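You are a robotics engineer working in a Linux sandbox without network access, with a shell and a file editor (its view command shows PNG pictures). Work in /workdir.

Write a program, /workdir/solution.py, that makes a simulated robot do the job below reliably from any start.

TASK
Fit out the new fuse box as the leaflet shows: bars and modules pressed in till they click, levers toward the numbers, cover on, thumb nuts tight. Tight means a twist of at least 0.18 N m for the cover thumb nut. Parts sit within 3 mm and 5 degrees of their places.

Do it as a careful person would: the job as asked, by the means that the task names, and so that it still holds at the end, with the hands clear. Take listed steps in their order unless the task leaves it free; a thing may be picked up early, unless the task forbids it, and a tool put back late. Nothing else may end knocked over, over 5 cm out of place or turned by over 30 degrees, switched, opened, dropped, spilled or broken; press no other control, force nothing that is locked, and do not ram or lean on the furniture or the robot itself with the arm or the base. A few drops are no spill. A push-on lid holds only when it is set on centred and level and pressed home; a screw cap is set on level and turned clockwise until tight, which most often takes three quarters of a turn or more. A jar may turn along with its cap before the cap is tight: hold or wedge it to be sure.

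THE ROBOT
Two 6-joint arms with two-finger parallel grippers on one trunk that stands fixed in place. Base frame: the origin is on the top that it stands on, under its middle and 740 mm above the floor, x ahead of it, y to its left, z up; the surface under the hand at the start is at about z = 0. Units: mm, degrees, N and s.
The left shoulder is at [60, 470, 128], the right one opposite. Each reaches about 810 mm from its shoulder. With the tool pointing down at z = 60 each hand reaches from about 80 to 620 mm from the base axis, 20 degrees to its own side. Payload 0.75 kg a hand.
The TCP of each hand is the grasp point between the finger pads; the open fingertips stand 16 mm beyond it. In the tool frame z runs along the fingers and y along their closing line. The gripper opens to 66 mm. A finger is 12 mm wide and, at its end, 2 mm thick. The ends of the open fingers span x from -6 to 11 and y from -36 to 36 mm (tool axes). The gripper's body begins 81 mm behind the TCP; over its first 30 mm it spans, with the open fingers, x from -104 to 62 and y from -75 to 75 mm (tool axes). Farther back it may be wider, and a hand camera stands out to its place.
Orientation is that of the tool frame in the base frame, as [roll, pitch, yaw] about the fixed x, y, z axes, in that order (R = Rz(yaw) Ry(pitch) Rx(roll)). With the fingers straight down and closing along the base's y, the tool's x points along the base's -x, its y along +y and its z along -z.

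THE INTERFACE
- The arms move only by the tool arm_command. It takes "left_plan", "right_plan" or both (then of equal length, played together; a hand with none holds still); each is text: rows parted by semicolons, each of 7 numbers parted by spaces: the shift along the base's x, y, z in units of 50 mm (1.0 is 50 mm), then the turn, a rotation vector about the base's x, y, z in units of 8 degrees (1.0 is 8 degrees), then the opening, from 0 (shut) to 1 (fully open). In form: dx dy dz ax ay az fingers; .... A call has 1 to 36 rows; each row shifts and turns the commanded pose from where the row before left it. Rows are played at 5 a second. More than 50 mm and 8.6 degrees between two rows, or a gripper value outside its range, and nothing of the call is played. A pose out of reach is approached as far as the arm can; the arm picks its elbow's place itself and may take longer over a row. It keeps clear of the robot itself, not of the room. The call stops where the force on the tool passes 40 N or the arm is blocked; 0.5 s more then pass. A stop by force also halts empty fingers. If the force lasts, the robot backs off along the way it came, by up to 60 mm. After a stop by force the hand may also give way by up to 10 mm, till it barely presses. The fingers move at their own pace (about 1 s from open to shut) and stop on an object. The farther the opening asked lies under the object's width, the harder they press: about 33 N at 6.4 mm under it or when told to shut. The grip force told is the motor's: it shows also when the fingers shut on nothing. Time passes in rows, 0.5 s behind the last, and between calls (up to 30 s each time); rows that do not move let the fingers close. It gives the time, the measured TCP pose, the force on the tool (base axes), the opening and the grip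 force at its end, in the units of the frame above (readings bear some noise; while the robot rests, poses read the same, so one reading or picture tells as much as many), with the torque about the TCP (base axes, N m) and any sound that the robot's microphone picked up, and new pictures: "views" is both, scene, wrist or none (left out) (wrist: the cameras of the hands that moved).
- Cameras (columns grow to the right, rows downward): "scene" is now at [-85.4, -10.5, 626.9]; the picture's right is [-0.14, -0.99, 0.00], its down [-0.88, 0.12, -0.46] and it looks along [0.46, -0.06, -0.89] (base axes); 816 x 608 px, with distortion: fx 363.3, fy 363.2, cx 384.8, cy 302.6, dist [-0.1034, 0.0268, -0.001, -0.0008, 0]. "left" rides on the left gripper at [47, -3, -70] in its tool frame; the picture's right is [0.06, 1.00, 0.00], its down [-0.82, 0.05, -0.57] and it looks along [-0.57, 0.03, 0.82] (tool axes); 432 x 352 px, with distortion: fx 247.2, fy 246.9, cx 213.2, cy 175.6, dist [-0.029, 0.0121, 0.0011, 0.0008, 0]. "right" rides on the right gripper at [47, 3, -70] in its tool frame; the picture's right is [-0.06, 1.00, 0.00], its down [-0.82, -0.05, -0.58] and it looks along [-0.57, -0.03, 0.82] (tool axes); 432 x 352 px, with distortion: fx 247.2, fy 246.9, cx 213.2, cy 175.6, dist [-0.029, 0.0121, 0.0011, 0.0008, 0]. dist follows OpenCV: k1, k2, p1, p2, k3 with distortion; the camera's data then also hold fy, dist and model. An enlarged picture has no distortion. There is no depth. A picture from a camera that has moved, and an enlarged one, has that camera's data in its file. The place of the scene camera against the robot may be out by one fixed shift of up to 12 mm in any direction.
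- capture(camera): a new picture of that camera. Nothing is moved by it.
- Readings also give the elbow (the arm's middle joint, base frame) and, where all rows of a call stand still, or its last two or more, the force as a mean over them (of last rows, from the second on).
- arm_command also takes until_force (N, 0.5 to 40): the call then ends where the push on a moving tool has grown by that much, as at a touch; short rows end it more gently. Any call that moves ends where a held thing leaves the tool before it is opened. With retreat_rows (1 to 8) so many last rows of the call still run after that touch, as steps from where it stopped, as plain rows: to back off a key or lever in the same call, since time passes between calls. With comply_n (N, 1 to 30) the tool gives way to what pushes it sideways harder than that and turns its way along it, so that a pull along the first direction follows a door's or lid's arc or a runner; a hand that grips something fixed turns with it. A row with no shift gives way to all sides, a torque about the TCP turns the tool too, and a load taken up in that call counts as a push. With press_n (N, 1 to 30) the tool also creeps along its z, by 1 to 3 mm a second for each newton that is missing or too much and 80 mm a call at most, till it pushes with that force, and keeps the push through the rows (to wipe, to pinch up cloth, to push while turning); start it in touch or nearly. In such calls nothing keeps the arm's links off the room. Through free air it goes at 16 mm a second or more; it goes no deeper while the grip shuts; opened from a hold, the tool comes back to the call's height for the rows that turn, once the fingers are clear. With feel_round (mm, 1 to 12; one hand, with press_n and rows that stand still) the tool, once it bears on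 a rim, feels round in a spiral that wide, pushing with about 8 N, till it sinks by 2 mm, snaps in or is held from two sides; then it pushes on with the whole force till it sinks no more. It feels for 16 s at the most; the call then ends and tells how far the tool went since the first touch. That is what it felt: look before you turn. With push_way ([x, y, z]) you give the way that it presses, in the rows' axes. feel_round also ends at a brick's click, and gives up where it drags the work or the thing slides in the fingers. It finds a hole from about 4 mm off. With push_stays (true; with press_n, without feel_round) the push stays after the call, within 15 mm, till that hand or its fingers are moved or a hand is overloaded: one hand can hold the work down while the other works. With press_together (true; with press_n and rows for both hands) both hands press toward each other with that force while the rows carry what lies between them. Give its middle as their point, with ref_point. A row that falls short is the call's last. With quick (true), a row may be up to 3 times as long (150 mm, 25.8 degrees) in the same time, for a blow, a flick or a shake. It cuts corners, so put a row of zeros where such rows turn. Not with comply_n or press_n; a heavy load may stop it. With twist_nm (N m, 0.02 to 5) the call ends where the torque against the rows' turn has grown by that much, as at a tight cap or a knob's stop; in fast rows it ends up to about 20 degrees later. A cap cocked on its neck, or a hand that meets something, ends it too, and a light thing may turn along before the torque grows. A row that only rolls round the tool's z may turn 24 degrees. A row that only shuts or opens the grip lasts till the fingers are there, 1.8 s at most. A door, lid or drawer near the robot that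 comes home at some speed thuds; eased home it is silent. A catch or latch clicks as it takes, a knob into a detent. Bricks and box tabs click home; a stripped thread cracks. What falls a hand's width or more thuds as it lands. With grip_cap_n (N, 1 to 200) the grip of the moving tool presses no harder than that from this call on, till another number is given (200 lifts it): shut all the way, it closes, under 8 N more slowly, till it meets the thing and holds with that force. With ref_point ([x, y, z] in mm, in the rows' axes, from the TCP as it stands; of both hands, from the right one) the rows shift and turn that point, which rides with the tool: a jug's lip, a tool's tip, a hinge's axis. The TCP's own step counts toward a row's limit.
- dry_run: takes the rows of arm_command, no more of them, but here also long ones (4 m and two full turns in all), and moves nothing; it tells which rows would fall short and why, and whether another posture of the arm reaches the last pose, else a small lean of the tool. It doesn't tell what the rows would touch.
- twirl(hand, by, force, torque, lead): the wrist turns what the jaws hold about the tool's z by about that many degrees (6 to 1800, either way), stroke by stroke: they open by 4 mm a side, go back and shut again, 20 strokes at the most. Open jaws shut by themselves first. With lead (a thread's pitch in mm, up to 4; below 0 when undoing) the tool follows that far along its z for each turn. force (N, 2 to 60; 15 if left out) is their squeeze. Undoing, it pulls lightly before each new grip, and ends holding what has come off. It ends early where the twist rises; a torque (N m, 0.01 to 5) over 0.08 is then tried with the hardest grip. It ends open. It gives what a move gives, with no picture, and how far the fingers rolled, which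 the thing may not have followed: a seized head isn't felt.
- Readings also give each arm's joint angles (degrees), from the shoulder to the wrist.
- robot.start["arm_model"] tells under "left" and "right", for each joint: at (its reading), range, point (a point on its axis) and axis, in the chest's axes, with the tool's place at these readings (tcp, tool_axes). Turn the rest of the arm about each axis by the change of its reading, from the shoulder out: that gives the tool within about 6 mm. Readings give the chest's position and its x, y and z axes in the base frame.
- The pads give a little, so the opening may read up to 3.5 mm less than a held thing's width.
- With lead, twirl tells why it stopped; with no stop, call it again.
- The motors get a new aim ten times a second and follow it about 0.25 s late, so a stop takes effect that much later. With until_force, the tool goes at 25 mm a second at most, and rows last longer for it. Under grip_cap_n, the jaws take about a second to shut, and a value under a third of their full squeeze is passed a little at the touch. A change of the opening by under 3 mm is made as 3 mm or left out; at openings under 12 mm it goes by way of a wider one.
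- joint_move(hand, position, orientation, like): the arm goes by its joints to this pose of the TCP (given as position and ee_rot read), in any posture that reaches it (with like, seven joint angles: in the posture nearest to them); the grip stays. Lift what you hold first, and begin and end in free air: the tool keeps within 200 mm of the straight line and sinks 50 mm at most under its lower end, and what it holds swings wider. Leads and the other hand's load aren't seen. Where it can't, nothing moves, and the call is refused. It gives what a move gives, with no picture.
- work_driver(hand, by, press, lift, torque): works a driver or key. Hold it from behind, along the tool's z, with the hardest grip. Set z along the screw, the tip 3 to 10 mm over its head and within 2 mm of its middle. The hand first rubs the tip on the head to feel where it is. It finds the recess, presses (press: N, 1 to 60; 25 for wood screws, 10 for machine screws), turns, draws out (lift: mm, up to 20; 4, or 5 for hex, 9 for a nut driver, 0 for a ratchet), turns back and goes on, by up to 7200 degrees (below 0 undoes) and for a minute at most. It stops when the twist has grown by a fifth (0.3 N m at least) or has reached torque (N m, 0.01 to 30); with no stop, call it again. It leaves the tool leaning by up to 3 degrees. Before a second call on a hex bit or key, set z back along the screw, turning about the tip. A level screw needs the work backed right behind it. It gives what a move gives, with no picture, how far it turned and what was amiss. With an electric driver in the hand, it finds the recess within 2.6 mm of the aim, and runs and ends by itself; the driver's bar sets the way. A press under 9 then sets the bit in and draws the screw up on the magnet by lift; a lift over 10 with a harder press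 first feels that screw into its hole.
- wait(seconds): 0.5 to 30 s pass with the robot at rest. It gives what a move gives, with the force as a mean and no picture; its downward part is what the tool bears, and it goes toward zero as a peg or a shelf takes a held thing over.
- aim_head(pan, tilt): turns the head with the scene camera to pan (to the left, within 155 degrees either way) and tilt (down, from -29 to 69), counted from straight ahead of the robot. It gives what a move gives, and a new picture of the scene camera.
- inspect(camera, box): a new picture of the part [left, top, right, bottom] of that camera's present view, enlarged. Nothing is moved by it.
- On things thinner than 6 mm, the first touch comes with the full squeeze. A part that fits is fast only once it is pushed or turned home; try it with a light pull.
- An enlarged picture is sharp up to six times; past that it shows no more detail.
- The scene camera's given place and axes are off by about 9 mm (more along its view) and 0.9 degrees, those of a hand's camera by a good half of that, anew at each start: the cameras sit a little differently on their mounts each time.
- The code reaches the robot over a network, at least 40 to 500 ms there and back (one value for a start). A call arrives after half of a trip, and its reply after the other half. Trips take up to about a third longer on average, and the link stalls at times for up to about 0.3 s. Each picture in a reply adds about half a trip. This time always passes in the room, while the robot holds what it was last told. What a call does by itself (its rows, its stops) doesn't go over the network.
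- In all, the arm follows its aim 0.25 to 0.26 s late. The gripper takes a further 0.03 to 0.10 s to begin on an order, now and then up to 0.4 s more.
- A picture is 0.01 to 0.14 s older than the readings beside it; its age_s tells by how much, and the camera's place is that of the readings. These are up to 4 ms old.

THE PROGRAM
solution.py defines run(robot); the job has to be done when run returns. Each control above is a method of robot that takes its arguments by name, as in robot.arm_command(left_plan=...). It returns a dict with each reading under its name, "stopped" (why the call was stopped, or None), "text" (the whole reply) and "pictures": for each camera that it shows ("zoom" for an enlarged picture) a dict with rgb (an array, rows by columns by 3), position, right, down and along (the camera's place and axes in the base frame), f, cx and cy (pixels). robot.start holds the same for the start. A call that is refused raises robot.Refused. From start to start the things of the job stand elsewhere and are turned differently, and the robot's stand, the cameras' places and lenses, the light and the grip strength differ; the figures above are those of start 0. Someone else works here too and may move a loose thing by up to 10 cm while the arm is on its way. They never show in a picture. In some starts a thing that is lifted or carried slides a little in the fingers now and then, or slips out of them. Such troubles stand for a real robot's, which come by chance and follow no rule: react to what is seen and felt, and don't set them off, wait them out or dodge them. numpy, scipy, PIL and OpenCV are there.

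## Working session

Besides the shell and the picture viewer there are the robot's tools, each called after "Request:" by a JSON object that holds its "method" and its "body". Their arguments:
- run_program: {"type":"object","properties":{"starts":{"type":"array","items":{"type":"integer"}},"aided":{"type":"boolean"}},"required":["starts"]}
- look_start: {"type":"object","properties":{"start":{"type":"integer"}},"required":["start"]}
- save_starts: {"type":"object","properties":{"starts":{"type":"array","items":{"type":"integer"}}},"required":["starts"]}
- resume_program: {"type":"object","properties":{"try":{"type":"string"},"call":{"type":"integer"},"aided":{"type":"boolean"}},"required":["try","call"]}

Start 0 reads:
time_s: 0.0
left_position: [343.4, 80.1, 217.9]
left_ee_rot: [179.2, -0.5, 179.7]
left_force: [0.4, -0.1, 0.2]
left_moment: [0.0, 0.01, -0.01]
left_gripper_width: 66.0
left_finger_force: 0.1
left_joint angles: [54.0, 27.1, 0.0, 53.4, 0.0, 100.5, 53.7]
left_elbow: [170.9, 317.1, 368.0]
right_position: [349.9, -227.4, 220.0]
right_ee_rot: [-179.5, -0.6, -179.7]
right_force: [-0.1, 0.3, -0.7]
right_moment: [0.0, -0.02, 0.01]
right_gripper_width: 66.0
right_finger_force: 0.1
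right_joint angles: [39.9, 4.1, 0.0, 86.5, 0.0, 90.1, 39.6]
right_elbow: [121.9, -418.0, 423.0]
chest position: [0.3, 0.0, 127.9]
chest axes: [[1.0, 0.0, 0.0], [0.0, 1.0, 0.0], [0.0, 0.0, 1.0]]
head pan, tilt: [-8.0, 62.4]
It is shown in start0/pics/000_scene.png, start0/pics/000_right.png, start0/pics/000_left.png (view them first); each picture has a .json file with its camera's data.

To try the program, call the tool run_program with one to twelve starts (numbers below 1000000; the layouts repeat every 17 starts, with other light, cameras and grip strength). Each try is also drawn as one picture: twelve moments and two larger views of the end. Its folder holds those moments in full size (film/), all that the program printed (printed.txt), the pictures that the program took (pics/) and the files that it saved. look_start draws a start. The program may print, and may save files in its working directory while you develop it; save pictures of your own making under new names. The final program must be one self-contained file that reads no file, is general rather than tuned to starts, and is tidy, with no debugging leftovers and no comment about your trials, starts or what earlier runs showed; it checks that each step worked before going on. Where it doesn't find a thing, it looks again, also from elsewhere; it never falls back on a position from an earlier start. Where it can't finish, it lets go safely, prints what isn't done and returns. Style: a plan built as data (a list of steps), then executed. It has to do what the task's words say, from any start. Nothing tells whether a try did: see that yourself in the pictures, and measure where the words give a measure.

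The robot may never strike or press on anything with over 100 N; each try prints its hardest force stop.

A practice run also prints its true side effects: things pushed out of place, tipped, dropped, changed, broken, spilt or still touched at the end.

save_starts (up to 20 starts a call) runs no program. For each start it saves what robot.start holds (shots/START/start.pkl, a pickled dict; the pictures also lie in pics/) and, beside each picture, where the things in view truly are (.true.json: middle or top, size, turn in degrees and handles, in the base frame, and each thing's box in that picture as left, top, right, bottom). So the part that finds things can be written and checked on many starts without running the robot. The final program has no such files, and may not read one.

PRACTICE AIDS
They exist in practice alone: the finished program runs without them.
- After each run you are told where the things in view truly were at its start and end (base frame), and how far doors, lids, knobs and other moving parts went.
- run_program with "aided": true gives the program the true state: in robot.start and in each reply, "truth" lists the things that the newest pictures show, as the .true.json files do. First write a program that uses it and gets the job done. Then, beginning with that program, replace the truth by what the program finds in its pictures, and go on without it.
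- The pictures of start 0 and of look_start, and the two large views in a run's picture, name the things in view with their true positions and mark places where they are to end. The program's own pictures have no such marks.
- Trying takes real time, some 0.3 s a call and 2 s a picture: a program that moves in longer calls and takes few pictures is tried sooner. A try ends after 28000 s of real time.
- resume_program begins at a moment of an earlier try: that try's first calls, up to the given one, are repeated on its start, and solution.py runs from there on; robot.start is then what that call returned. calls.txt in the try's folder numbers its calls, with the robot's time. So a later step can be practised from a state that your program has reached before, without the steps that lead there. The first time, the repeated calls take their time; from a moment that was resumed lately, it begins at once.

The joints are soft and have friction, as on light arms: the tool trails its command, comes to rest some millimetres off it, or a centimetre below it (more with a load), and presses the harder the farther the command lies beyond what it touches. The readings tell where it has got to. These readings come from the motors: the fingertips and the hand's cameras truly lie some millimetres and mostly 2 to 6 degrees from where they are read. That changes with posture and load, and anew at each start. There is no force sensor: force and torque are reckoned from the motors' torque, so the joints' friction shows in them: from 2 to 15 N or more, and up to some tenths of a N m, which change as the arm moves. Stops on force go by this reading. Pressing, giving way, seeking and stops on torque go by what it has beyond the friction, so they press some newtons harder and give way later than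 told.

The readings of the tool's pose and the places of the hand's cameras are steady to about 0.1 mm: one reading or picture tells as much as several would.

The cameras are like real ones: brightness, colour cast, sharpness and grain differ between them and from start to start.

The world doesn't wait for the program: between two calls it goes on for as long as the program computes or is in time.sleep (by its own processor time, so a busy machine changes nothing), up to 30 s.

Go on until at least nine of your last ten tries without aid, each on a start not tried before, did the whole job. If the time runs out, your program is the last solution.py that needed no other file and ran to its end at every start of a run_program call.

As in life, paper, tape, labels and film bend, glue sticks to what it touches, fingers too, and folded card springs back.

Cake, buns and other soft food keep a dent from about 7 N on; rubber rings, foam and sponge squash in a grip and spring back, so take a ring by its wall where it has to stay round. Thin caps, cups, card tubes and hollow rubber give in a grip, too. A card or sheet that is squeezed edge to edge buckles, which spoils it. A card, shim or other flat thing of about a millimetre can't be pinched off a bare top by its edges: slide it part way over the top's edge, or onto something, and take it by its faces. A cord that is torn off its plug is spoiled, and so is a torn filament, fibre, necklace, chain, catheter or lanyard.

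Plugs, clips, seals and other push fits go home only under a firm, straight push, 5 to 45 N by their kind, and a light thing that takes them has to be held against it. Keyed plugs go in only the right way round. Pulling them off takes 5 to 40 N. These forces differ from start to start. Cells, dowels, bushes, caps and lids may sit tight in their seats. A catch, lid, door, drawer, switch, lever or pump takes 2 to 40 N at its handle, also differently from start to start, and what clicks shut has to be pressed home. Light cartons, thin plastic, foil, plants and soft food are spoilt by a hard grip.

```bash
cd /workdir; ls -laR . | head -50; cat start0/pics/*.json; nproc; python3 -c "import cv2,scipy,numpy;print(cv2.__version__,scipy.__version__,numpy.__version__)"; pip list 2>/dev/null
```

```text
.:
total 16
drwxr-xr-x  4 agent agent 4096 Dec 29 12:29 .
drwxr-xr-x 22 root  root  4096 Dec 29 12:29 ..
drwxr-xr-x  2 agent agent 4096 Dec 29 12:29 pics
drwxr-xr-x  3 agent agent 4096 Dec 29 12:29 start0

./pics:
total 8
drwxr-xr-x 2 agent agent 4096 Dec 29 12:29 .
drwxr-xr-x 4 agent agent 4096 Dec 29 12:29 ..

./start0:
total 12
drwxr-xr-x 3 agent agent 4096 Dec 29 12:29 .
drwxr-xr-x 4 agent agent 4096 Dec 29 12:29 ..
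drwxr-xr-x 2 agent agent 4096 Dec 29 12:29 pics

./start0/pics:
total 1092
drwxr-xr-x 2 agent agent   4096 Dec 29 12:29 .
drwxr-xr-x 3 agent agent   4096 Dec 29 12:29 ..
-rw-r--r-- 1 agent agent    270 Jan  1  1970 000_left.json
-rw-r--r-- 1 agent agent 194597 Jan  1  1970 000_left.png
-rw-r--r-- 1 agent agent    272 Jan  1  1970 000_right.json
-rw-r--r-- 1 agent agent 203372 Jan  1  1970 000_right.png
-rw-r--r-- 1 agent agent    273 Jan  1  1970 000_scene.json
-rw-r--r-- 1 agent agent 695019 Jan  1  1970 000_scene.png
{"position": [297.0, 76.5, 287.1], "right": [-0.056, 0.9983, 0.0141], "down": [0.8216, 0.0381, 0.5688], "along": [0.5674, 0.0435, -0.8223], "f": 247.2, "cx": 213.2, "cy": 175.6, "fy": 246.9, "dist": [-0.029, 0.0121, 0.0011, 0.0008, 0], "model": "radial", "age_s": 0.025}{"position": [304.1, -224.9, 290.3], "right": [0.0542, 0.9984, -0.0098], "down": [0.8221, -0.039, 0.568], "along": [0.5667, -0.0389, -0.823], "f": 247.2, "cx": 213.2, "cy": 175.6, "fy": 246.9, "dist": [-0.029, 0.0121, 0.0011, 0.0008, 0], "model": "radial", "age_s": 0.038}{"position": [-85.4, -10.5, 626.9], "right": [-0.1386, -0.9903, 0.0], "down": [-0.8778, 0.1229, -0.463], "along": [0.4585, -0.0642, -0.8864], "f": 363.3, "cx": 384.8, "cy": 302.6, "fy": 363.2, "dist": [-0.1034, 0.0268, -0.001, -0.0008, 0], "model": "radial", "age_s": 0.03}2
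4.12.0 1.16.1 2.3.5
```

View /workdir/start0/pics/000_scene.png

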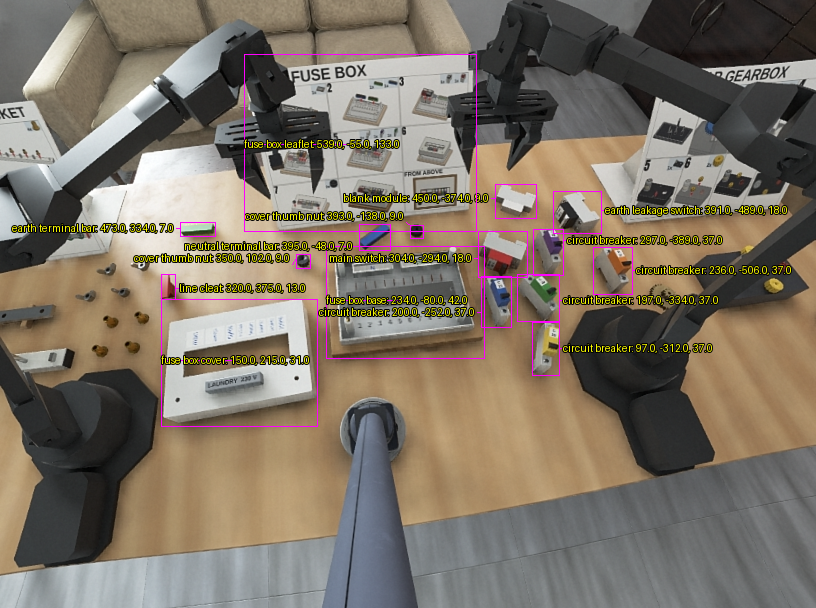

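View /workdir/start0/pics/000_right.png

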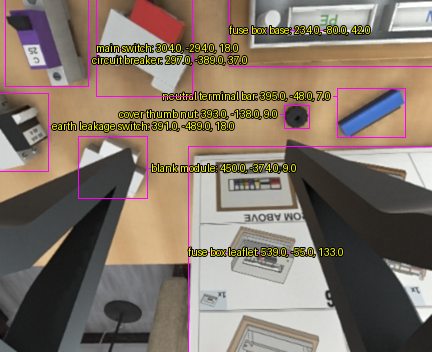

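View /workdir/start0/pics/000_left.png

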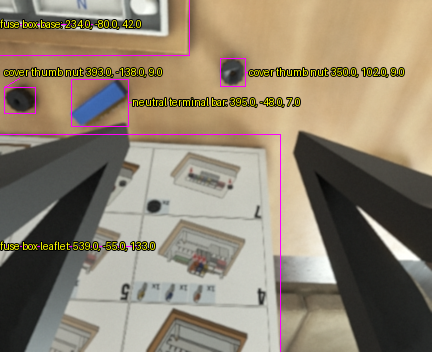

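Request:
{"method": "save_starts", "body": {"starts": [0,1,2,3,4,5,6,7,8,9,10,11,12,13,14,15,16]}}

```text
shots/0: start.pkl, pics/000_scene.true.json, pics/000_right.true.json, pics/000_left.true.json
shots/1: start.pkl, pics/000_scene.true.json, pics/000_right.true.json, pics/000_left.true.json
shots/2: start.pkl, pics/000_scene.true.json, pics/000_right.true.json, pics/000_left.true.json
shots/3: start.pkl, pics/000_scene.true.json, pics/000_right.true.json, pics/000_left.true.json
shots/4: start.pkl, pics/000_scene.true.json, pics/000_right.true.json, pics/000_left.true.json
shots/5: start.pkl, pics/000_scene.true.json, pics/000_right.true.json, pics/000_left.true.json
shots/6: start.pkl, pics/000_scene.true.json, pics/000_right.true.json, pics/000_left.true.json
shots/7: start.pkl, pics/000_scene.true.json, pics/000_right.true.json, pics/000_left.true.json
shots/8: start.pkl, pics/000_scene.true.json, pics/000_right.true.json, pics/000_left.true.json
shots/9: start.pkl, pics/000_scene.true.json, pics/000_right.true.json, pics/000_left.true.json
shots/10: start.pkl, pics/000_scene.true.json, pics/000_right.true.json, pics/000_left.true.json
shots/11: start.pkl, pics/000_scene.true.json, pics/000_right.true.json, pics/000_left.true.json
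shots/12: start.pkl, pics/000_scene.true.json, pics/000_right.true.json, pics/000_left.true.json
shots/13: start.pkl, pics/000_scene.true.json, pics/000_right.true.json, pics/000_left.true.json
shots/14: start.pkl, pics/000_scene.true.json, pics/000_right.true.json, pics/000_left.true.json
shots/15: start.pkl, pics/000_scene.true.json, pics/000_right.true.json, pics/000_left.true.json
shots/16: start.pkl, pics/000_scene.true.json, pics/000_right.true.json, pics/000_left.true.json
```

Request:
{"method": "look_start", "body": {"start": 1}}

```text
time_s: 0.0
left_position: [396.5, 470.4, 253.0]
left_ee_rot: [-179.9, -0.8, -180.0]
left_force: [0.3, 0.2, -0.2]
left_moment: [0.02, -0.01, 0.0]
left_gripper_width: 66.0
left_finger_force: 0.1
left_joint angles: [-0.1, -3.7, 0.0, 89.7, 0.1, 94.9, -0.1]
left_elbow: [100.1, 470.0, 431.0]
right_position: [295.2, -336.9, 259.6]
right_ee_rot: [-179.7, -0.6, -179.9]
right_force: [-0.1, -0.3, 0.7]
right_moment: [-0.01, 0.01, -0.02]
right_gripper_width: 66.0
right_finger_force: 0.0
right_joint angles: [29.5, -16.2, 0.0, 101.1, 0.0, 95.7, 29.4]
right_elbow: [36.9, -482.9, 432.9]
chest position: [-0.2, -0.2, 128.1]
chest axes: [[1.0, 0.0, 0.0], [0.0, 1.0, 0.0], [0.0, 0.0, 1.0]]
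head pan, tilt: [-23.4, 62.9]
pictures: runs/002_start1/pics/000_scene.png, runs/002_start1/pics/000_right.png, runs/002_start1/pics/000_left.png
```

```bash
cd /workdir; cat shots/0/pics/000_scene.true.json; echo; python3 -c "
import pickle
d=pickle.load(open('shots/0/start.pkl','rb'))
for k,v in d.items():
    if k=='pictures':
        for c,p in v.items(): print(c,{a:(b.shape if a=='rgb' else b) for a,b in p.items()})
    else: print(k,repr(v))
"
```

```text
{"time_s": 0.0, "things": [{"name": "fuse box base", "centre": [234.0, -80.0, 42.0], "size": [270.0, 196.0, 83.0], "yaw": -91.0, "tilt": 0, "foot_top_z": [0.0, 83.0], "box": [326, 246, 484, 358]}, {"name": "fuse box cover", "centre": [150.0, 215.0, 31.0], "size": [242.0, 172.0, 62.0], "yaw": -86.0, "tilt": 0, "foot_top_z": [0.0, 62.0], "box": [161, 299, 317, 426]}, {"name": "neutral terminal bar", "centre": [395.0, -48.0, 7.0], "size": [70.0, 14.0, 23.0], "yaw": 124.0, "tilt": 90, "foot_top_z": [0.0, 14.0], "box": [359, 224, 390, 250]}, {"name": "earth terminal bar", "centre": [473.0, 334.0, 7.0], "size": [70.0, 14.0, 23.0], "yaw": 86.0, "tilt": 90, "foot_top_z": [0.0, 14.0], "box": [180, 222, 215, 236]}, {"name": "main switch", "centre": [304.0, -294.0, 18.0], "size": [35.0, 81.0, 74.0], "yaw": 148.0, "tilt": 90, "foot_top_z": [0.0, 35.0], "box": [478, 231, 527, 277]}, {"name": "earth leakage switch", "centre": [391.0, -489.0, 18.0], "size": [35.0, 81.0, 74.0], "yaw": 101.0, "tilt": 90, "foot_top_z": [0.0, 35.0], "box": [553, 191, 601, 233]}, {"name": "circuit breaker", "centre": [97.0, -312.0, 37.0], "size": [17.0, 81.0, 74.0], "yaw": -114.0, "tilt": 0, "foot_top_z": [0.0, 74.0], "box": [532, 322, 559, 375]}, {"name": "circuit breaker", "centre": [200.0, -252.0, 37.0], "size": [17.0, 81.0, 74.0], "yaw": -87.0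, "tilt": 0, "foot_top_z": [0.0, 74.0], "box": [481, 276, 511, 327]}, {"name": "circuit breaker", "centre": [236.0, -506.0, 37.0], "size": [17.0, 81.0, 74.0], "yaw": -88.0, "tilt": 0, "foot_top_z": [0.0, 74.0], "box": [593, 247, 632, 294]}, {"name": "circuit breaker", "centre": [197.0, -334.0, 37.0], "size": [17.0, 81.0, 74.0], "yaw": -69.0, "tilt": 0, "foot_top_z": [0.0, 74.0], "box": [517, 274, 559, 321]}, {"name": "circuit breaker", "centre": [297.0, -389.0, 37.0], "size": [17.0, 81.0, 74.0], "yaw": -91.0, "tilt": 0, "foot_top_z": [0.0, 74.0], "box": [533, 229, 563, 275]}, {"name": "blank module", "centre": [450.0, -374.0, 9.0], "size": [17.0, 81.0, 66.0], "yaw": 148.0, "tilt": 90, "foot_top_z": [0.0, 17.0], "box": [495, 184, 536, 218]}, {"name": "cover thumb nut", "centre": [350.0, 102.0, 9.0], "size": [26.0, 25.0, 17.0], "yaw": 132.0, "tilt": 0, "foot_top_z": [0.0, 17.0], "box": [296, 254, 310, 268]}, {"name": "cover thumb nut", "centre": [393.0, -138.0, 9.0], "size": [26.0, 25.0, 17.0], "yaw": 147.0, "tilt": 0, "foot_top_z": [0.0, 17.0], "box": [410, 225, 423, 238]}, {"name": "fuse box leaflet", "centre": [539.0, -55.0, 133.0], "size": [420.0, 193.0, 265.0], "yaw": -90.0, "tilt": 0, "foot_top_z": [0.0, 265.0], "box": [244, 54, 476, 231]}, {"name": "line cleat", "centre": [320.0, 375.0, 13.0], "size": [15.0, 56.0, 26.0], "yaw": -84.0, "tilt": 0, "foot_top_z": [0.0, 26.0], "box": [161, 274, 175, 299]}]}
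stopped None
text 'time_s: 0.0\nleft_position: [343.4, 80.1, 217.9]\nleft_ee_rot: [179.2, -0.5, 179.7]\nleft_force: [0.4, -0.1, 0.2]\nleft_moment: [0.0, 0.01, -0.01]\nleft_gripper_width: 66.0\nleft_finger_force: 0.1\nleft_joint angles: [54.0, 27.1, 0.0, 53.4, 0.0, 100.5, 53.7]\nleft_elbow: [170.9, 317.1, 368.0]\nright_position: [349.9, -227.4, 220.0]\nright_ee_rot: [-179.5, -0.6, -179.7]\nright_force: [-0.1, 0.3, -0.7]\nright_moment: [0.0, -0.02, 0.01]\nright_gripper_width: 66.0\nright_finger_force: 0.1\nright_joint angles: [39.9, 4.1, 0.0, 86.5, 0.0, 90.1, 39.6]\nright_elbow: [121.9, -418.0, 423.0]\nchest position: [0.3, 0.0, 127.9]\nchest axes: [[1.0, 0.0, 0.0], [0.0, 1.0, 0.0], [0.0, 0.0, 1.0]]\nhead pan, tilt: [-8.0, 62.4]'
time_s 0.0
left_position [343.4, 80.1, 217.9]
left_ee_rot [179.2, -0.5, 179.7]
left_force [0.4, -0.1, 0.2]
left_moment [0.0, 0.01, -0.01]
left_gripper_width 66.0
left_finger_force 0.1
left_joint angles [54.0, 27.1, 0.0, 53.4, 0.0, 100.5, 53.7]
left_elbow [170.9, 317.1, 368.0]
right_position [349.9, -227.4, 220.0]
right_ee_rot [-179.5, -0.6, -179.7]
right_force [-0.1, 0.3, -0.7]
right_moment [0.0, -0.02, 0.01]
right_gripper_width 66.0
right_finger_force 0.1
right_joint angles [39.9, 4.1, 0.0, 86.5, 0.0, 90.1, 39.6]
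right_elbow [121.9, -418.0, 423.0]
chest position [0.3, 0.0, 127.9]
chest axes [[1.0, 0.0, 0.0], [0.0, 1.0, 0.0], [0.0, 0.0, 1.0]]
head pan, tilt [-8.0, 62.4]
scene {'position': array([-85.4, -10.5, 626.9]), 'right': array([-0.1386, -0.9903,  0.    ]), 'down': array([-0.8778,  0.1229, -0.463 ]), 'along': array([ 0.4585, -0.0642, -0.8864]), 'f': 363.3, 'cx': 384.8, 'cy': 302.6, 'fy': 363.2, 'dist': array([-0.1034,  0.0268, -0.001 , -0.0008,  0.    ]), 'model': 'radial', 'age_s': 0.03, 'rgb': (608, 816, 3)}
right {'position': array([ 304.1, -224.9,  290.3]), 'right': array([ 0.0542,  0.9984, -0.0098]), 'down': array([ 0.8221, -0.039 ,  0.568 ]), 'along': array([ 0.5667, -0.0389, -0.823 ]), 'f': 247.2, 'cx': 213.2, 'cy': 175.6, 'fy': 246.9, 'dist': array([-0.029 ,  0.0121,  0.0011,  0.0008,  0.    ]), 'model': 'radial', 'age_s': 0.038, 'rgb': (352, 432, 3)}
left {'position': array([297. ,  76.5, 287.1]), 'right': array([-0.056 ,  0.9983,  0.0141]), 'down': array([0.8216, 0.0381, 0.5688]), 'along': array([ 0.5674,  0.0435, -0.8223]), 'f': 247.2, 'cx': 213.2, 'cy': 175.6, 'fy': 246.9, 'dist': array([-0.029 ,  0.0121,  0.0011,  0.0008,  0.    ]), 'model': 'radial', 'age_s': 0.025, 'rgb': (352, 432, 3)}
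arm_model {'left': {'at': [54.0, 27.08, 0.01, 53.43, -0.02, 100.49, 53.67], 'range': [[-175.0, 175.0], [-104.0, 70.0], [0.0, 0.0], [2.0, 178.0], [-175.0, 175.0], [-105.0, 126.0], [-175.0, 175.0]], 'point': [[60.0, 470.0, -48.0], [60.0, 470.0, 0.0], [60.0, 470.0, 0.0], [171.4, 316.6, 240.0], [287.4, 157.1, 273.0], [345.4, 77.3, 289.5], [344.3, 78.8, 184.8]], 'axis': [[0.0, 0.0, -1.0], [0.809, 0.5878, 0.0], [0.0, 0.0, 0.0], [0.809, 0.5878, 0.0], [-0.5798, 0.7979, -0.1649], [0.8089, 0.5879, 0.0003], [0.01, -0.0143, 0.9998]], 'slides': [False, False, False, False, False, False, False], 'tcp': [343.5, 80.1, 89.8], 'tool_axes': [[-0.9999, 0.0047, 0.0093], [0.0049, 0.9999, 0.0143], [-0.0092, 0.0143, -0.9999]]}, 'right': {'at': [39.93, 4.1, 0.0, 86.54, 0.02, 90.15, 39.61], 'range': [[-175.0, 175.0], [-104.0, 70.0], [0.0, 0.0], [2.0, 178.0], [-175.0, 175.0], [-105.0, 126.0], [-175.0, 175.0]], 'point': [[60.0, -470.0, -48.0], [60.0, -470.0, 0.0], [60.0, -470.0, 0.0], [122.0, -418.1, 295.0], [275.4, -289.7, 292.8], [352.0, -225.5, 291.7], [350.9, -226.4, 186.9]], 'axis': [[0.0, 0.0, 1.0], [-0.6419, 0.7668, 0.0], [0.0, 0.0, 0.0], [-0.6419, 0.7668, 0.0], [0.7668, 0.6418, -0.0112], [-0.6419, 0.7668, 0.0003], [-0.0108, -0.0086, -0.9999]], 'slides': [False, False, False, False, False, False, False], 'tcp': [350.0, -227.3, 91.9], 'tool_axes': [[-0.9999, -0.0047, 0.01], [-0.0048, 1.0, -0.0086], [-0.01, -0.0086, -0.9999]]}}
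```

View /workdir/runs/002_start1/pics/000_scene.png

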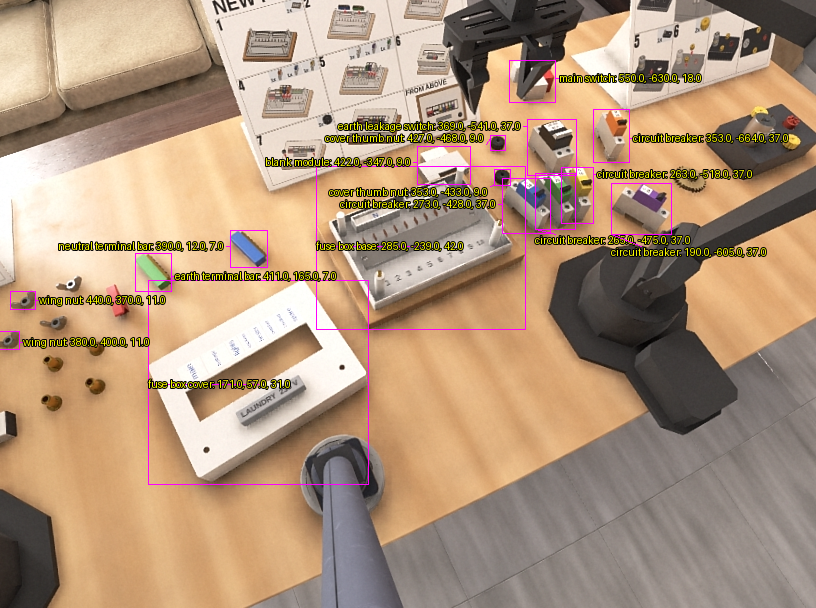

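```bash
cd /workdir; python3 -c "
import json,pickle
for s in range(17):
    d=pickle.load(open(f'shots/{s}/start.pkl','rb'))
    print('---',s,d['left_position'],d['right_position'],d['head pan, tilt'], d['pictures']['scene']['position'], d['pictures']['scene']['f'],d['pictures']['left']['f'])
    seen={}
    for c in ['scene','left','right']:
        for t in json.load(open(f'shots/{s}/pics/000_{c}.true.json'))['things']:
            seen[(t['name'],tuple(t['centre']))]=t
    for k,t in seen.items():
        print('  ',t['name'],t['centre'],t['size'],t['yaw'],t['tilt'],{a:b for a,b in t.items() if a not in('name','centre','size','yaw','tilt','box','foot_top_z')} or '')
"
```

```text
--- 0 [343.4, 80.1, 217.9] [349.9, -227.4, 220.0] [-8.0, 62.4] [-85.4 -10.5 626.9] 363.3 247.2
   fuse box base [234.0, -80.0, 42.0] [270.0, 196.0, 83.0] -91.0 0 
   fuse box cover [150.0, 215.0, 31.0] [242.0, 172.0, 62.0] -86.0 0 
   neutral terminal bar [395.0, -48.0, 7.0] [70.0, 14.0, 23.0] 124.0 90 
   earth terminal bar [473.0, 334.0, 7.0] [70.0, 14.0, 23.0] 86.0 90 
   main switch [304.0, -294.0, 18.0] [35.0, 81.0, 74.0] 148.0 90 
   earth leakage switch [391.0, -489.0, 18.0] [35.0, 81.0, 74.0] 101.0 90 
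   circuit breaker [97.0, -312.0, 37.0] [17.0, 81.0, 74.0] -114.0 0 
   circuit breaker [200.0, -252.0, 37.0] [17.0, 81.0, 74.0] -87.0 0 
   circuit breaker [236.0, -506.0, 37.0] [17.0, 81.0, 74.0] -88.0 0 
   circuit breaker [197.0, -334.0, 37.0] [17.0, 81.0, 74.0] -69.0 0 
   circuit breaker [297.0, -389.0, 37.0] [17.0, 81.0, 74.0] -91.0 0 
   blank module [450.0, -374.0, 9.0] [17.0, 81.0, 66.0] 148.0 90 
   cover thumb nut [350.0, 102.0, 9.0] [26.0, 25.0, 17.0] 132.0 0 
   cover thumb nut [393.0, -138.0, 9.0] [26.0, 25.0, 17.0] 147.0 0 
   fuse box leaflet [539.0, -55.0, 133.0] [420.0, 193.0, 265.0] -90.0 0 
   line cleat [320.0, 375.0, 13.0] [15.0, 56.0, 26.0] -84.0 0 
--- 1 [396.5, 470.4, 253.0] [295.2, -336.9, 259.6] [-23.4, 62.9] [-91.6 -29.6 626.2] 469.5 247.2
   fuse box base [285.0, -239.0, 42.0] [270.0, 196.0, 83.0] -87.0 0 
   fuse box cover [171.0, 57.0, 31.0] [242.0, 172.0, 62.0] -80.0 0 
   neutral terminal bar [390.0, 12.0, 7.0] [70.0, 14.0, 23.0] 21.0 90 
   earth terminal bar [411.0, 165.0, 7.0] [70.0, 14.0, 23.0] 23.0 90 
   main switch [550.0, -630.0, 18.0] [35.0, 81.0, 74.0] -101.0 90 
   earth leakage switch [369.0, -541.0, 37.0] [35.0, 81.0, 74.0] -91.0 0 
   circuit breaker [263.0, -518.0, 37.0] [17.0, 81.0, 74.0] -105.0 0 
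   circuit breaker [273.0, -428.0, 37.0] [17.0, 81.0, 74.0] -77.0 0 
   circuit breaker [353.0, -664.0, 37.0] [17.0, 81.0, 74.0] -109.0 0 
   circuit breaker [265.0, -475.0, 37.0] [17.0, 81.0, 74.0] -90.0 0 
   circuit breaker [190.0, -605.0, 37.0] [17.0, 81.0, 74.0] -64.0 0 
   blank module [422.0, -347.0, 9.0] [17.0, 81.0, 66.0] 5.0 90 
   cover thumb nut [353.0, -433.0, 9.0] [26.0, 25.0, 17.0] -174.0 0 
   cover thumb nut [427.0, -468.0, 9.0] [26.0, 25.0, 17.0] -31.0 0 
   wing nut [380.0, 400.0, 11.0] [40.0, 16.0, 21.0] -78.0 0 
   wing nut [440.0, 370.0, 11.0] [40.0, 16.0, 21.0] -70.0 0 
--- 2 [348.3, 54.9, 217.5] [313.2, -162.9, 219.5] [-2.9, 59.1] [-79.7  -4.1 631.4] 455.5 247.2
   fuse box base [246.0, -49.0, 42.0] [270.0, 196.0, 83.0] -83.0 0 
   fuse box cover [236.0, 257.0, 31.0] [242.0, 172.0, 62.0] 37.0 0 
   neutral terminal bar [472.0, 241.0, 7.0] [70.0, 14.0, 23.0] -132.0 90 
   earth terminal bar [496.0, 314.0, 7.0] [70.0, 14.0, 23.0] -5.0 90 
   main switch [455.0, -331.0, 18.0] [35.0, 81.0, 74.0] -174.0 90 
   earth leakage switch [167.0, -260.0, 18.0] [35.0, 81.0, 74.0] -3.0 90 
   circuit breaker [318.0, -323.0, 37.0] [17.0, 81.0, 74.0] -113.0 0 
   circuit breaker [305.0, -234.0, 37.0] [17.0, 81.0, 74.0] -96.0 0 
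   circuit breaker [261.0, -467.0, 37.0] [17.0, 81.0, 74.0] -75.0 0 
   circuit breaker [265.0, -275.0, 37.0] [17.0, 81.0, 74.0] -90.0 0 
   circuit breaker [222.0, -405.0, 37.0] [17.0, 81.0, 74.0] -79.0 0 
   blank module [380.0, -451.0, 9.0] [17.0, 81.0, 66.0] 31.0 90 
   cover thumb nut [431.0, 91.0, 9.0] [26.0, 25.0, 17.0] -120.0 0 
   cover thumb nut [395.0, 13.0, 9.0] [26.0, 25.0, 17.0] 178.0 0 
   fuse box leaflet [578.0, -19.0, 133.0] [420.0, 193.0, 265.0] -90.0 0 
   line cleat [370.0, 425.0, 13.0] [15.0, 56.0, 26.0] -84.0 0 
--- 3 [288.2, -2.4, 218.3] [263.0, -365.8, 250.6] [-4.6, 59.8] [-80.9  -6.3 630.4] 458.2 247.2
   fuse box base [208.0, -95.0, 42.0] [270.0, 196.0, 83.0] 93.0 0 
   fuse box cover [211.0, 232.0, 31.0] [242.0, 172.0, 62.0] 102.0 0 
   neutral terminal bar [411.0, 156.0, 7.0] [70.0, 14.0, 23.0] -94.0 90 
   earth terminal bar [463.0, 266.0, 7.0] [70.0, 14.0, 23.0] -16.0 90 
   main switch [381.0, -98.0, 18.0] [35.0, 81.0, 74.0] 3.0 90 
   earth leakage switch [381.0, -512.0, 18.0] [35.0, 81.0, 74.0] -30.0 90 
   circuit breaker [282.0, -365.0, 37.0] [17.0, 81.0, 74.0] -96.0 0 
   circuit breaker [281.0, -270.0, 37.0] [17.0, 81.0, 74.0] -83.0 0 
   circuit breaker [220.0, -469.0, 37.0] [17.0, 81.0, 74.0] -82.0 0 
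   circuit breaker [178.0, -289.0, 37.0] [17.0, 81.0, 74.0] -92.0 0 
   circuit breaker [318.0, -420.0, 37.0] [17.0, 81.0, 74.0] -72.0 0 
   blank module [479.0, -384.0, 9.0] [17.0, 81.0, 66.0] 23.0 90 
   cover thumb nut [360.0, -294.0, 9.0] [26.0, 25.0, 17.0] -137.0 0 
   cover thumb nut [370.0, 65.0, 9.0] [26.0, 25.0, 17.0] 123.0 0 
   fuse box leaflet [584.0, -64.0, 133.0] [420.0, 193.0, 265.0] -91.0 0 
   stripped gear [220.0, -610.0, 10.0] [60.0, 60.0, 20.0] -90.0 0 
--- 4 [396.3, 471.0, 267.6] [303.6, -345.1, 274.1] [-26.6, 60.0] [-89.4 -35.4 630. ] 409.2 247.2
   fuse box base [253.0, -214.0, 42.0] [270.0, 196.0, 83.0] -86.0 0 
   fuse box cover [215.0, 108.0, 31.0] [242.0, 172.0, 62.0] -99.0 0 
   neutral terminal bar [522.0, 136.0, 7.0] [70.0, 14.0, 23.0] 110.0 90 
   earth terminal bar [402.0, 98.0, 7.0] [70.0, 14.0, 23.0] 84.0 90 
   main switch [361.0, -425.0, 37.0] [35.0, 81.0, 74.0] -93.0 0 
   earth leakage switch [404.0, -602.0, 18.0] [35.0, 81.0, 74.0] 88.0 90 
   circuit breaker [367.0, -520.0, 37.0] [17.0, 81.0, 74.0] -80.0 0 
   circuit breaker [216.0, -399.0, 37.0] [17.0, 81.0, 74.0] -101.0 0 
   circuit breaker [275.0, -634.0, 37.0] [17.0, 81.0, 74.0] -105.0 0 
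   circuit breaker [266.0, -511.0, 37.0] [17.0, 81.0, 74.0] -80.0 0 
   circuit breaker [163.0, -568.0, 37.0] [17.0, 81.0, 74.0] -57.0 0 
   blank module [474.0, -482.0, 9.0] [17.0, 81.0, 66.0] -16.0 90 
   cover thumb nut [390.0, 16.0, 9.0] [26.0, 25.0, 17.0] 57.0 0 
   cover thumb nut [415.0, -124.0, 9.0] [26.0, 25.0, 17.0] -88.0 0 
   wing nut [380.0, 400.0, 11.0] [40.0, 16.0, 21.0] -78.0 0 
   wing nut [440.0, 370.0, 11.0] [40.0, 16.0, 21.0] -70.0 0 
--- 5 [316.1, 156.3, 220.3] [276.0, -85.3, 269.0] [4.6, 60.1] [-81.3   6.3 630. ] 439.4 247.2
   fuse box base [204.0, 68.0, 42.0] [270.0, 196.0, 83.0] -174.0 0 
   fuse box cover [330.0, 384.0, 31.0] [242.0, 172.0, 62.0] -172.0 0 
   neutral terminal bar [419.0, 49.0, 7.0] [70.0, 14.0, 23.0] 162.0 90 
   earth terminal bar [543.0, 399.0, 7.0] [70.0, 14.0, 23.0] -128.0 90 
   main switch [416.0, -50.0, 37.0] [35.0, 81.0, 74.0] -103.0 0 
   earth leakage switch [314.0, -401.0, 18.0] [35.0, 81.0, 74.0] -19.0 90 
   circuit breaker [151.0, -123.0, 37.0] [17.0, 81.0, 74.0] -84.0 0 
   circuit breaker [284.0, -82.0, 37.0] [17.0, 81.0, 74.0] -113.0 0 
   circuit breaker [187.0, -225.0, 37.0] [17.0, 81.0, 74.0] -95.0 0 
   circuit breaker [298.0, -165.0, 37.0] [17.0, 81.0, 74.0] -53.0 0 
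   circuit breaker [177.0, -300.0, 37.0] [17.0, 81.0, 74.0] -60.0 0 
   blank module [436.0, -286.0, 9.0] [17.0, 81.0, 66.0] -143.0 90 
   cover thumb nut [337.0, -238.0, 9.0] [26.0, 25.0, 17.0] 15.0 0 
   cover thumb nut [389.0, 239.0, 9.0] [26.0, 25.0, 17.0] 123.0 0 
   fuse box leaflet [594.0, 100.0, 133.0] [420.0, 193.0, 265.0] -89.0 0 
   line cleat [370.0, 525.0, 13.0] [15.0, 56.0, 26.0] -84.0 0 
--- 6 [396.7, 469.3, 292.0] [359.9, -404.3, 297.0] [-27.6, 64.5] [-96.3 -33.3 624.1] 413.6 247.2
   fuse box base [231.0, -258.0, 42.0] [270.0, 196.0, 83.0] 94.0 0 
   fuse box cover [180.0, 66.0, 31.0] [242.0, 172.0, 62.0] -179.0 0 
   neutral terminal bar [367.0, -31.0, 7.0] [70.0, 14.0, 23.0] -8.0 90 
   earth terminal bar [375.0, 88.0, 7.0] [70.0, 14.0, 23.0] 144.0 90 
   main switch [401.0, -629.0, 18.0] [35.0, 81.0, 74.0] -1.0 90 
   earth leakage switch [386.0, -514.0, 18.0] [35.0, 81.0, 74.0] -167.0 90 
   circuit breaker [267.0, -520.0, 37.0] [17.0, 81.0, 74.0] -89.0 0 
   circuit breaker [239.0, -437.0, 37.0] [17.0, 81.0, 74.0] -92.0 0 
   circuit breaker [154.0, -647.0, 37.0] [17.0, 81.0, 74.0] -79.0 0 
   circuit breaker [281.0, -476.0, 37.0] [17.0, 81.0, 74.0] -90.0 0 
   circuit breaker [208.0, -553.0, 37.0] [17.0, 81.0, 74.0] -90.0 0 
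   blank module [257.0, -634.0, 9.0] [17.0, 81.0, 66.0] 70.0 90 
   cover thumb nut [135.0, -67.0, 9.0] [26.0, 25.0, 17.0] 24.0 0 
   cover thumb nut [392.0, -410.0, 9.0] [26.0, 25.0, 17.0] -122.0 0 
   wing nut [380.0, 400.0, 11.0] [40.0, 16.0, 21.0] -78.0 0 
   wing nut [440.0, 370.0, 11.0] [40.0, 16.0, 21.0] -70.0 0 
--- 7 [332.6, 114.4, 218.6] [341.3, -241.1, 220.0] [-8.0, 56.0] [-75.9 -11.8 635.8] 370.6 247.2
   fuse box base [246.0, -38.0, 42.0] [270.0, 196.0, 83.0] -90.0 0 
   fuse box cover [221.0, 256.0, 31.0] [242.0, 172.0, 62.0] -87.0 0 
   neutral terminal bar [488.0, 399.0, 7.0] [70.0, 14.0, 23.0] 120.0 90 
   earth terminal bar [420.0, 346.0, 12.0] [70.0, 14.0, 23.0] -66.0 0 
   main switch [379.0, -253.0, 18.0] [35.0, 81.0, 74.0] 38.0 90 
   earth leakage switch [483.0, -460.0, 18.0] [35.0, 81.0, 74.0] -68.0 90 
   circuit breaker [261.0, -332.0, 37.0] [17.0, 81.0, 74.0] -99.0 0 
   circuit breaker [237.0, -221.0, 37.0] [17.0, 81.0, 74.0] -62.0 0 
   circuit breaker [230.0, -433.0, 37.0] [17.0, 81.0, 74.0] -100.0 0 
   circuit breaker [257.0, -288.0, 37.0] [17.0, 81.0, 74.0] -89.0 0 
   circuit breaker [142.0, -320.0, 37.0] [17.0, 81.0, 74.0] -66.0 0 
   blank module [403.0, -14.0, 9.0] [17.0, 81.0, 66.0] -7.0 90 
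   cover thumb nut [382.0, 112.0, 9.0] [26.0, 25.0, 17.0] 120.0 0 
   cover thumb nut [367.0, 206.0, 9.0] [26.0, 25.0, 17.0] -164.0 0 
   fuse box leaflet [589.0, -5.0, 133.0] [420.0, 193.0, 265.0] -90.0 0 
   line cleat [370.0, 425.0, 13.0] [15.0, 56.0, 26.0] -84.0 0 
--- 8 [342.8, 82.5, 245.7] [360.4, -209.7, 219.6] [6.3, 58.6] [-79.4   8.8 632. ] 365.5 247.2
   fuse box base [239.0, 56.0, 42.0] [270.0, 196.0, 83.0] -89.0 0 
   fuse box cover [271.0, 342.0, 31.0] [242.0, 172.0, 62.0] -91.0 0 
   neutral terminal bar [407.0, 288.0, 7.0] [70.0, 14.0, 23.0] -113.0 90 
   earth terminal bar [425.0, 411.0, 7.0] [70.0, 14.0, 23.0] 10.0 90 
   main switch [356.0, -336.0, 18.0] [35.0, 81.0, 74.0] -166.0 90 
   earth leakage switch [436.0, -43.0, 18.0] [35.0, 81.0, 74.0] 14.0 90 
   circuit breaker [272.0, -224.0, 37.0] [17.0, 81.0, 74.0] -99.0 0 
   circuit breaker [329.0, -137.0, 37.0] [17.0, 81.0, 74.0] -84.0 0 
   circuit breaker [154.0, -248.0, 37.0] [17.0, 81.0, 74.0] -98.0 0 
   circuit breaker [331.0, -178.0, 37.0] [17.0, 81.0, 74.0] -89.0 0 
   circuit breaker [155.0, -174.0, 37.0] [17.0, 81.0, 74.0] -59.0 0 
   blank module [441.0, -146.0, 9.0] [17.0, 81.0, 66.0] 66.0 90 
   cover thumb nut [447.0, -279.0, 9.0] [26.0, 25.0, 17.0] -17.0 0 
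   cover thumb nut [382.0, 114.0, 9.0] [26.0, 25.0, 17.0] 21.0 0 
   fuse box leaflet [589.0, 95.0, 133.0] [420.0, 193.0, 265.0] -90.0 0 
   stripped gear [220.0, -460.0, 10.0] [60.0, 60.0, 20.0] -90.0 0 
--- 9 [287.7, 19.5, 218.9] [383.8, -299.6, 250.3] [-2.4, 56.5] [-75.9  -3.6 635. ] 381.7 247.2
   fuse box base [255.0, -28.0, 42.0] [270.0, 196.0, 83.0] 99.0 0 
   fuse box cover [242.0, 267.0, 31.0] [242.0, 172.0, 62.0] 156.0 0 
   neutral terminal bar [430.0, 71.0, 7.0] [70.0, 14.0, 23.0] 89.0 90 
   earth terminal bar [512.0, 259.0, 7.0] [70.0, 14.0, 23.0] 37.0 90 
   main switch [507.0, -379.0, 18.0] [35.0, 81.0, 74.0] 78.0 90 
   earth leakage switch [391.0, -419.0, 18.0] [35.0, 81.0, 74.0] -154.0 90 
   circuit breaker [162.0, -251.0, 37.0] [17.0, 81.0, 74.0] -101.0 0 
   circuit breaker [322.0, -217.0, 37.0] [17.0, 81.0, 74.0] -98.0 0 
   circuit breaker [340.0, -332.0, 37.0] [17.0, 81.0, 74.0] -89.0 0 
   circuit breaker [353.0, -273.0, 37.0] [17.0, 81.0, 74.0] -110.0 0 
   circuit breaker [235.0, -321.0, 37.0] [17.0, 81.0, 74.0] -90.0 0 
   blank module [235.0, -456.0, 9.0] [17.0, 81.0, 66.0] 105.0 90 
   cover thumb nut [434.0, -283.0, 9.0] [26.0, 25.0, 17.0] -170.0 0 
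   cover thumb nut [427.0, -37.0, 9.0] [26.0, 25.0, 17.0] 34.0 0 
   fuse box leaflet [589.0, -5.0, 133.0] [420.0, 193.0, 265.0] -90.0 0 
   stripped gear [220.0, -560.0, 10.0] [60.0, 60.0, 20.0] -90.0 0 
--- 10 [337.6, 102.7, 219.7] [304.2, -179.0, 246.4] [-1.0, 59.0] [-79.4  -1.4 631.5] 440.8 247.2
   fuse box base [218.0, -38.0, 42.0] [270.0, 196.0, 83.0] 1.0 0 
   fuse box cover [178.0, 239.0, 31.0] [242.0, 172.0, 62.0] -81.0 0 
   neutral terminal bar [599.0, 286.0, 7.0] [70.0, 14.0, 23.0] 84.0 90 
   earth terminal bar [364.0, 284.0, 7.0] [70.0, 14.0, 23.0] -148.0 90 
   main switch [415.0, -265.0, 18.0] [35.0, 81.0, 74.0] -66.0 90 
   earth leakage switch [552.0, -373.0, 18.0] [35.0, 81.0, 74.0] 159.0 90 
   circuit breaker [226.0, -318.0, 37.0] [17.0, 81.0, 74.0] -91.0 0 
   circuit breaker [207.0, -197.0, 37.0] [17.0, 81.0, 74.0] -96.0 0 
   circuit breaker [252.0, -443.0, 37.0] [17.0, 81.0, 74.0] -107.0 0 
   circuit breaker [260.0, -256.0, 37.0] [17.0, 81.0, 74.0] -124.0 0 
   circuit breaker [263.0, -385.0, 37.0] [17.0, 81.0, 74.0] -70.0 0 
   blank module [441.0, -498.0, 9.0] [17.0, 81.0, 66.0] -170.0 90 
   cover thumb nut [451.0, 130.0, 9.0] [26.0, 25.0, 17.0] 0.0 0 
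   cover thumb nut [330.0, -215.0, 9.0] [26.0, 25.0, 17.0] 113.0 0 
   fuse box leaflet [590.0, -18.0, 133.0] [420.0, 193.0, 265.0] -91.0 0 
   line cleat [370.0, 425.0, 13.0] [15.0, 56.0, 26.0] -84.0 0 
--- 11 [337.6, 101.2, 247.9] [368.5, -195.3, 220.1] [-3.0, 49.4] [-66.4  -5.  646.1] 405.5 247.2
   fuse box base [263.0, -1.0, 42.0] [270.0, 196.0, 83.0] 83.0 0 
   fuse box cover [299.0, 276.0, 31.0] [242.0, 172.0, 62.0] 174.0 0 
   neutral terminal bar [494.0, 257.0, 7.0] [70.0, 14.0, 23.0] -70.0 90 
   earth terminal bar [596.0, 271.0, 7.0] [70.0, 14.0, 23.0] 160.0 90 
   main switch [387.0, -296.0, 18.0] [35.0, 81.0, 74.0] -111.0 90 
   earth leakage switch [543.0, -351.0, 18.0] [35.0, 81.0, 74.0] -50.0 90 
   circuit breaker [271.0, -323.0, 37.0] [17.0, 81.0, 74.0] -100.0 0 
   circuit breaker [168.0, -221.0, 37.0] [17.0, 81.0, 74.0] -102.0 0 
   circuit breaker [372.0, -461.0, 37.0] [17.0, 81.0, 74.0] -117.0 0 
   circuit breaker [332.0, -177.0, 37.0] [17.0, 81.0, 74.0] -84.0 0 
   circuit breaker [134.0, -360.0, 37.0] [17.0, 81.0, 74.0] -113.0 0 
   blank module [236.0, -454.0, 9.0] [17.0, 81.0, 66.0] 49.0 90 
   cover thumb nut [446.0, 44.0, 9.0] [26.0, 25.0, 17.0] 120.0 0 
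   cover thumb nut [432.0, -196.0, 9.0] [26.0, 25.0, 17.0] -113.0 0 
   fuse box leaflet [596.0, -18.0, 133.0] [420.0, 193.0, 265.0] -90.0 0 
   line cleat [370.0, 425.0, 13.0] [15.0, 56.0, 26.0] -84.0 0 
--- 12 [336.0, 107.2, 218.4] [347.9, -231.2, 248.4] [4.1, 65.9] [-90.4   5.  622.5] 398.3 247.2
   fuse box base [257.0, 66.0, 42.0] [270.0, 196.0, 83.0] -91.0 0 
   fuse box cover [307.0, 355.0, 31.0] [242.0, 172.0, 62.0] -90.0 0 
   neutral terminal bar [467.0, 396.0, 7.0] [70.0, 14.0, 23.0] 21.0 90 
   earth terminal bar [416.0, 72.0, 7.0] [70.0, 14.0, 23.0] -104.0 90 
   main switch [420.0, -163.0, 18.0] [35.0, 81.0, 74.0] 94.0 90 
   earth leakage switch [443.0, -320.0, 18.0] [35.0, 81.0, 74.0] 37.0 90 
   circuit breaker [288.0, -228.0, 37.0] [17.0, 81.0, 74.0] -88.0 0 
   circuit breaker [244.0, -124.0, 37.0] [17.0, 81.0, 74.0] -92.0 0 
   circuit breaker [213.0, -366.0, 37.0] [17.0, 81.0, 74.0] -89.0 0 
   circuit breaker [311.0, -186.0, 37.0] [17.0, 81.0, 74.0] -94.0 0 
   circuit breaker [289.0, -321.0, 37.0] [17.0, 81.0, 74.0] -96.0 0 
   blank module [42.0, -215.0, 9.0] [17.0, 81.0, 66.0] -136.0 90 
   cover thumb nut [396.0, -41.0, 9.0] [26.0, 25.0, 17.0] 24.0 0 
   cover thumb nut [177.0, 295.0, 9.0] [26.0, 25.0, 17.0] 30.0 0 
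   fuse box leaflet [576.0, 127.0, 133.0] [420.0, 193.0, 265.0] -90.0 0 
   stripped gear [220.0, -460.0, 10.0] [60.0, 60.0, 20.0] -90.0 0 
--- 13 [338.3, 98.2, 219.4] [304.5, -177.4, 266.8] [-0.1, 65.4] [-8.940e+01 -1.000e-01  6.231e+02] 450.7 247.2
   fuse box base [198.0, -52.0, 42.0] [270.0, 196.0, 83.0] -90.0 0 
   fuse box cover [110.0, 251.0, 31.0] [242.0, 172.0, 62.0] -161.0 0 
   neutral terminal bar [586.0, 323.0, 7.0] [70.0, 14.0, 23.0] -72.0 90 
   earth terminal bar [348.0, 225.0, 7.0] [70.0, 14.0, 23.0] -74.0 90 
   main switch [378.0, -366.0, 18.0] [35.0, 81.0, 74.0] -8.0 90 
   earth leakage switch [315.0, -501.0, 18.0] [35.0, 81.0, 74.0] -101.0 90 
   circuit breaker [242.0, -322.0, 37.0] [17.0, 81.0, 74.0] -87.0 0 
   circuit breaker [217.0, -229.0, 37.0] [17.0, 81.0, 74.0] -70.0 0 
   circuit breaker [270.0, -426.0, 37.0] [17.0, 81.0, 74.0] -98.0 0 
   circuit breaker [244.0, -284.0, 37.0] [17.0, 81.0, 74.0] -86.0 0 
   circuit breaker [203.0, -370.0, 37.0] [17.0, 81.0, 74.0] -96.0 0 
   blank module [535.0, -286.0, 9.0] [17.0, 81.0, 66.0] -151.0 90 
   cover thumb nut [416.0, 119.0, 9.0] [26.0, 25.0, 17.0] 2.0 0 
   cover thumb nut [349.0, 55.0, 9.0] [26.0, 25.0, 17.0] -68.0 0 
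   fuse box leaflet [581.0, 16.0, 133.0] [420.0, 193.0, 265.0] -90.0 0 
   line cleat [370.0, 425.0, 13.0] [15.0, 56.0, 26.0] -84.0 0 
--- 14 [288.5, 11.5, 217.5] [344.3, -236.6, 261.1] [-4.1, 59.0] [-79.7  -5.8 631.4] 474.4 247.2
   fuse box base [263.0, -30.0, 42.0] [270.0, 196.0, 83.0] -88.0 0 
   fuse box cover [225.0, 258.0, 31.0] [242.0, 172.0, 62.0] -84.0 0 
   neutral terminal bar [399.0, 320.0, 7.0] [70.0, 14.0, 23.0] 138.0 90 
   earth terminal bar [405.0, 167.0, 7.0] [70.0, 14.0, 23.0] 98.0 90 
   main switch [515.0, -284.0, 18.0] [35.0, 81.0, 74.0] 0.0 90 
   earth leakage switch [399.0, -468.0, 18.0] [35.0, 81.0, 74.0] 1.0 90 
   circuit breaker [164.0, -336.0, 37.0] [17.0, 81.0, 74.0] -74.0 0 
   circuit breaker [214.0, -209.0, 37.0] [17.0, 81.0, 74.0] -69.0 0 
   circuit breaker [244.0, -435.0, 37.0] [17.0, 81.0, 74.0] -68.0 0 
   circuit breaker [289.0, -325.0, 37.0] [17.0, 81.0, 74.0] -108.0 0 
   circuit breaker [266.0, -375.0, 37.0] [17.0, 81.0, 74.0] -90.0 0 
   blank module [422.0, -308.0, 9.0] [17.0, 81.0, 66.0] -175.0 90 
   cover thumb nut [439.0, 4.0, 9.0] [26.0, 25.0, 17.0] 30.0 0 
   cover thumb nut [365.0, 246.0, 9.0] [26.0, 25.0, 17.0] 90.0 0 
   fuse box leaflet [589.0, -5.0, 133.0] [420.0, 193.0, 265.0] -90.0 0 
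   stripped gear [220.0, -560.0, 10.0] [60.0, 60.0, 20.0] -90.0 0 
--- 15 [287.8, 8.4, 218.7] [395.8, -470.4, 214.7] [-1.3, 62.0] [-84.1  -1.7 627.4] 480.3 247.2
   fuse box base [201.0, -41.0, 42.0] [270.0, 196.0, 83.0] 73.0 0 
   fuse box cover [133.0, 258.0, 31.0] [242.0, 172.0, 62.0] -6.0 0 
   neutral terminal bar [597.0, 275.0, 7.0] [70.0, 14.0, 23.0] 40.0 90 
   earth terminal bar [395.0, 253.0, 7.0] [70.0, 14.0, 23.0] 38.0 90 
   main switch [525.0, -375.0, 18.0] [35.0, 81.0, 74.0] -86.0 90 
   earth leakage switch [416.0, -233.0, 18.0] [35.0, 81.0, 74.0] 78.0 90 
   circuit breaker [267.0, -326.0, 37.0] [17.0, 81.0, 74.0] -110.0 0 
   circuit breaker [282.0, -232.0, 37.0] [17.0, 81.0, 74.0] -86.0 0 
   circuit breaker [280.0, -421.0, 37.0] [17.0, 81.0, 74.0] -100.0 0 
   circuit breaker [299.0, -275.0, 37.0] [17.0, 81.0, 74.0] -85.0 0 
   circuit breaker [369.0, -363.0, 37.0] [17.0, 81.0, 74.0] -115.0 0 
   blank module [100.0, -273.0, 9.0] [17.0, 81.0, 66.0] -164.0 90 
   cover thumb nut [397.0, -66.0, 9.0] [26.0, 25.0, 17.0] -91.0 0 
   cover thumb nut [396.0, -9.0, 9.0] [26.0, 25.0, 17.0] -170.0 0 
   stripped gear [220.0, -560.0, 10.0] [60.0, 60.0, 20.0] -90.0 0 
   fuse box leaflet [587.0, -2.0, 133.0] [420.0, 193.0, 265.0] -91.0 0 
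--- 16 [350.6, 41.3, 217.2] [395.1, -470.3, 210.0] [-11.9, 50.3] [-69.5 -19.1 644.6] 394.2 247.2
   fuse box base [286.0, -107.0, 42.0] [270.0, 196.0, 83.0] -89.0 0 
   fuse box cover [256.0, 198.0, 31.0] [242.0, 172.0, 62.0] -117.0 0 
   neutral terminal bar [453.0, 271.0, 7.0] [70.0, 14.0, 23.0] -29.0 90 
   earth terminal bar [431.0, 192.0, 7.0] [70.0, 14.0, 23.0] -112.0 90 
   main switch [354.0, -551.0, 18.0] [35.0, 81.0, 74.0] -109.0 90 
   earth leakage switch [546.0, -467.0, 18.0] [35.0, 81.0, 74.0] 18.0 90 
   circuit breaker [233.0, -371.0, 37.0] [17.0, 81.0, 74.0] -87.0 0 
   circuit breaker [193.0, -286.0, 37.0] [17.0, 81.0, 74.0] -86.0 0 
   circuit breaker [218.0, -486.0, 37.0] [17.0, 81.0, 74.0] -93.0 0 
   circuit breaker [317.0, -317.0, 37.0] [17.0, 81.0, 74.0] -82.0 0 
   circuit breaker [214.0, -436.0, 37.0] [17.0, 81.0, 74.0] -100.0 0 
   blank module [351.0, -413.0, 9.0] [17.0, 81.0, 66.0] 13.0 90 
   cover thumb nut [436.0, 32.0, 9.0] [26.0, 25.0, 17.0] -167.0 0 
   cover thumb nut [419.0, -328.0, 9.0] [26.0, 25.0, 17.0] 142.0 0 
   fuse box leaflet [571.0, -63.0, 133.0] [420.0, 193.0, 265.0] -90.0 0 
   stripped gear [220.0, -610.0, 10.0] [60.0, 60.0, 20.0] -90.0 0 
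```

```bash
cd /workdir; mkdir -p view; python3 -c "
import pickle,numpy as np,cv2
ims=[pickle.load(open(f'shots/{s}/start.pkl','rb'))['pictures']['scene']['rgb'] for s in range(17)]
for k in range(0,16,4):
    a=ims[k+1:k+5]
    m=np.vstack([np.hstack(a[:2]),np.hstack(a[2:4])])
    cv2.imwrite(f'view/m{k//4}.png',m[:,:,::-1])
"
```

```text
(no output)
```

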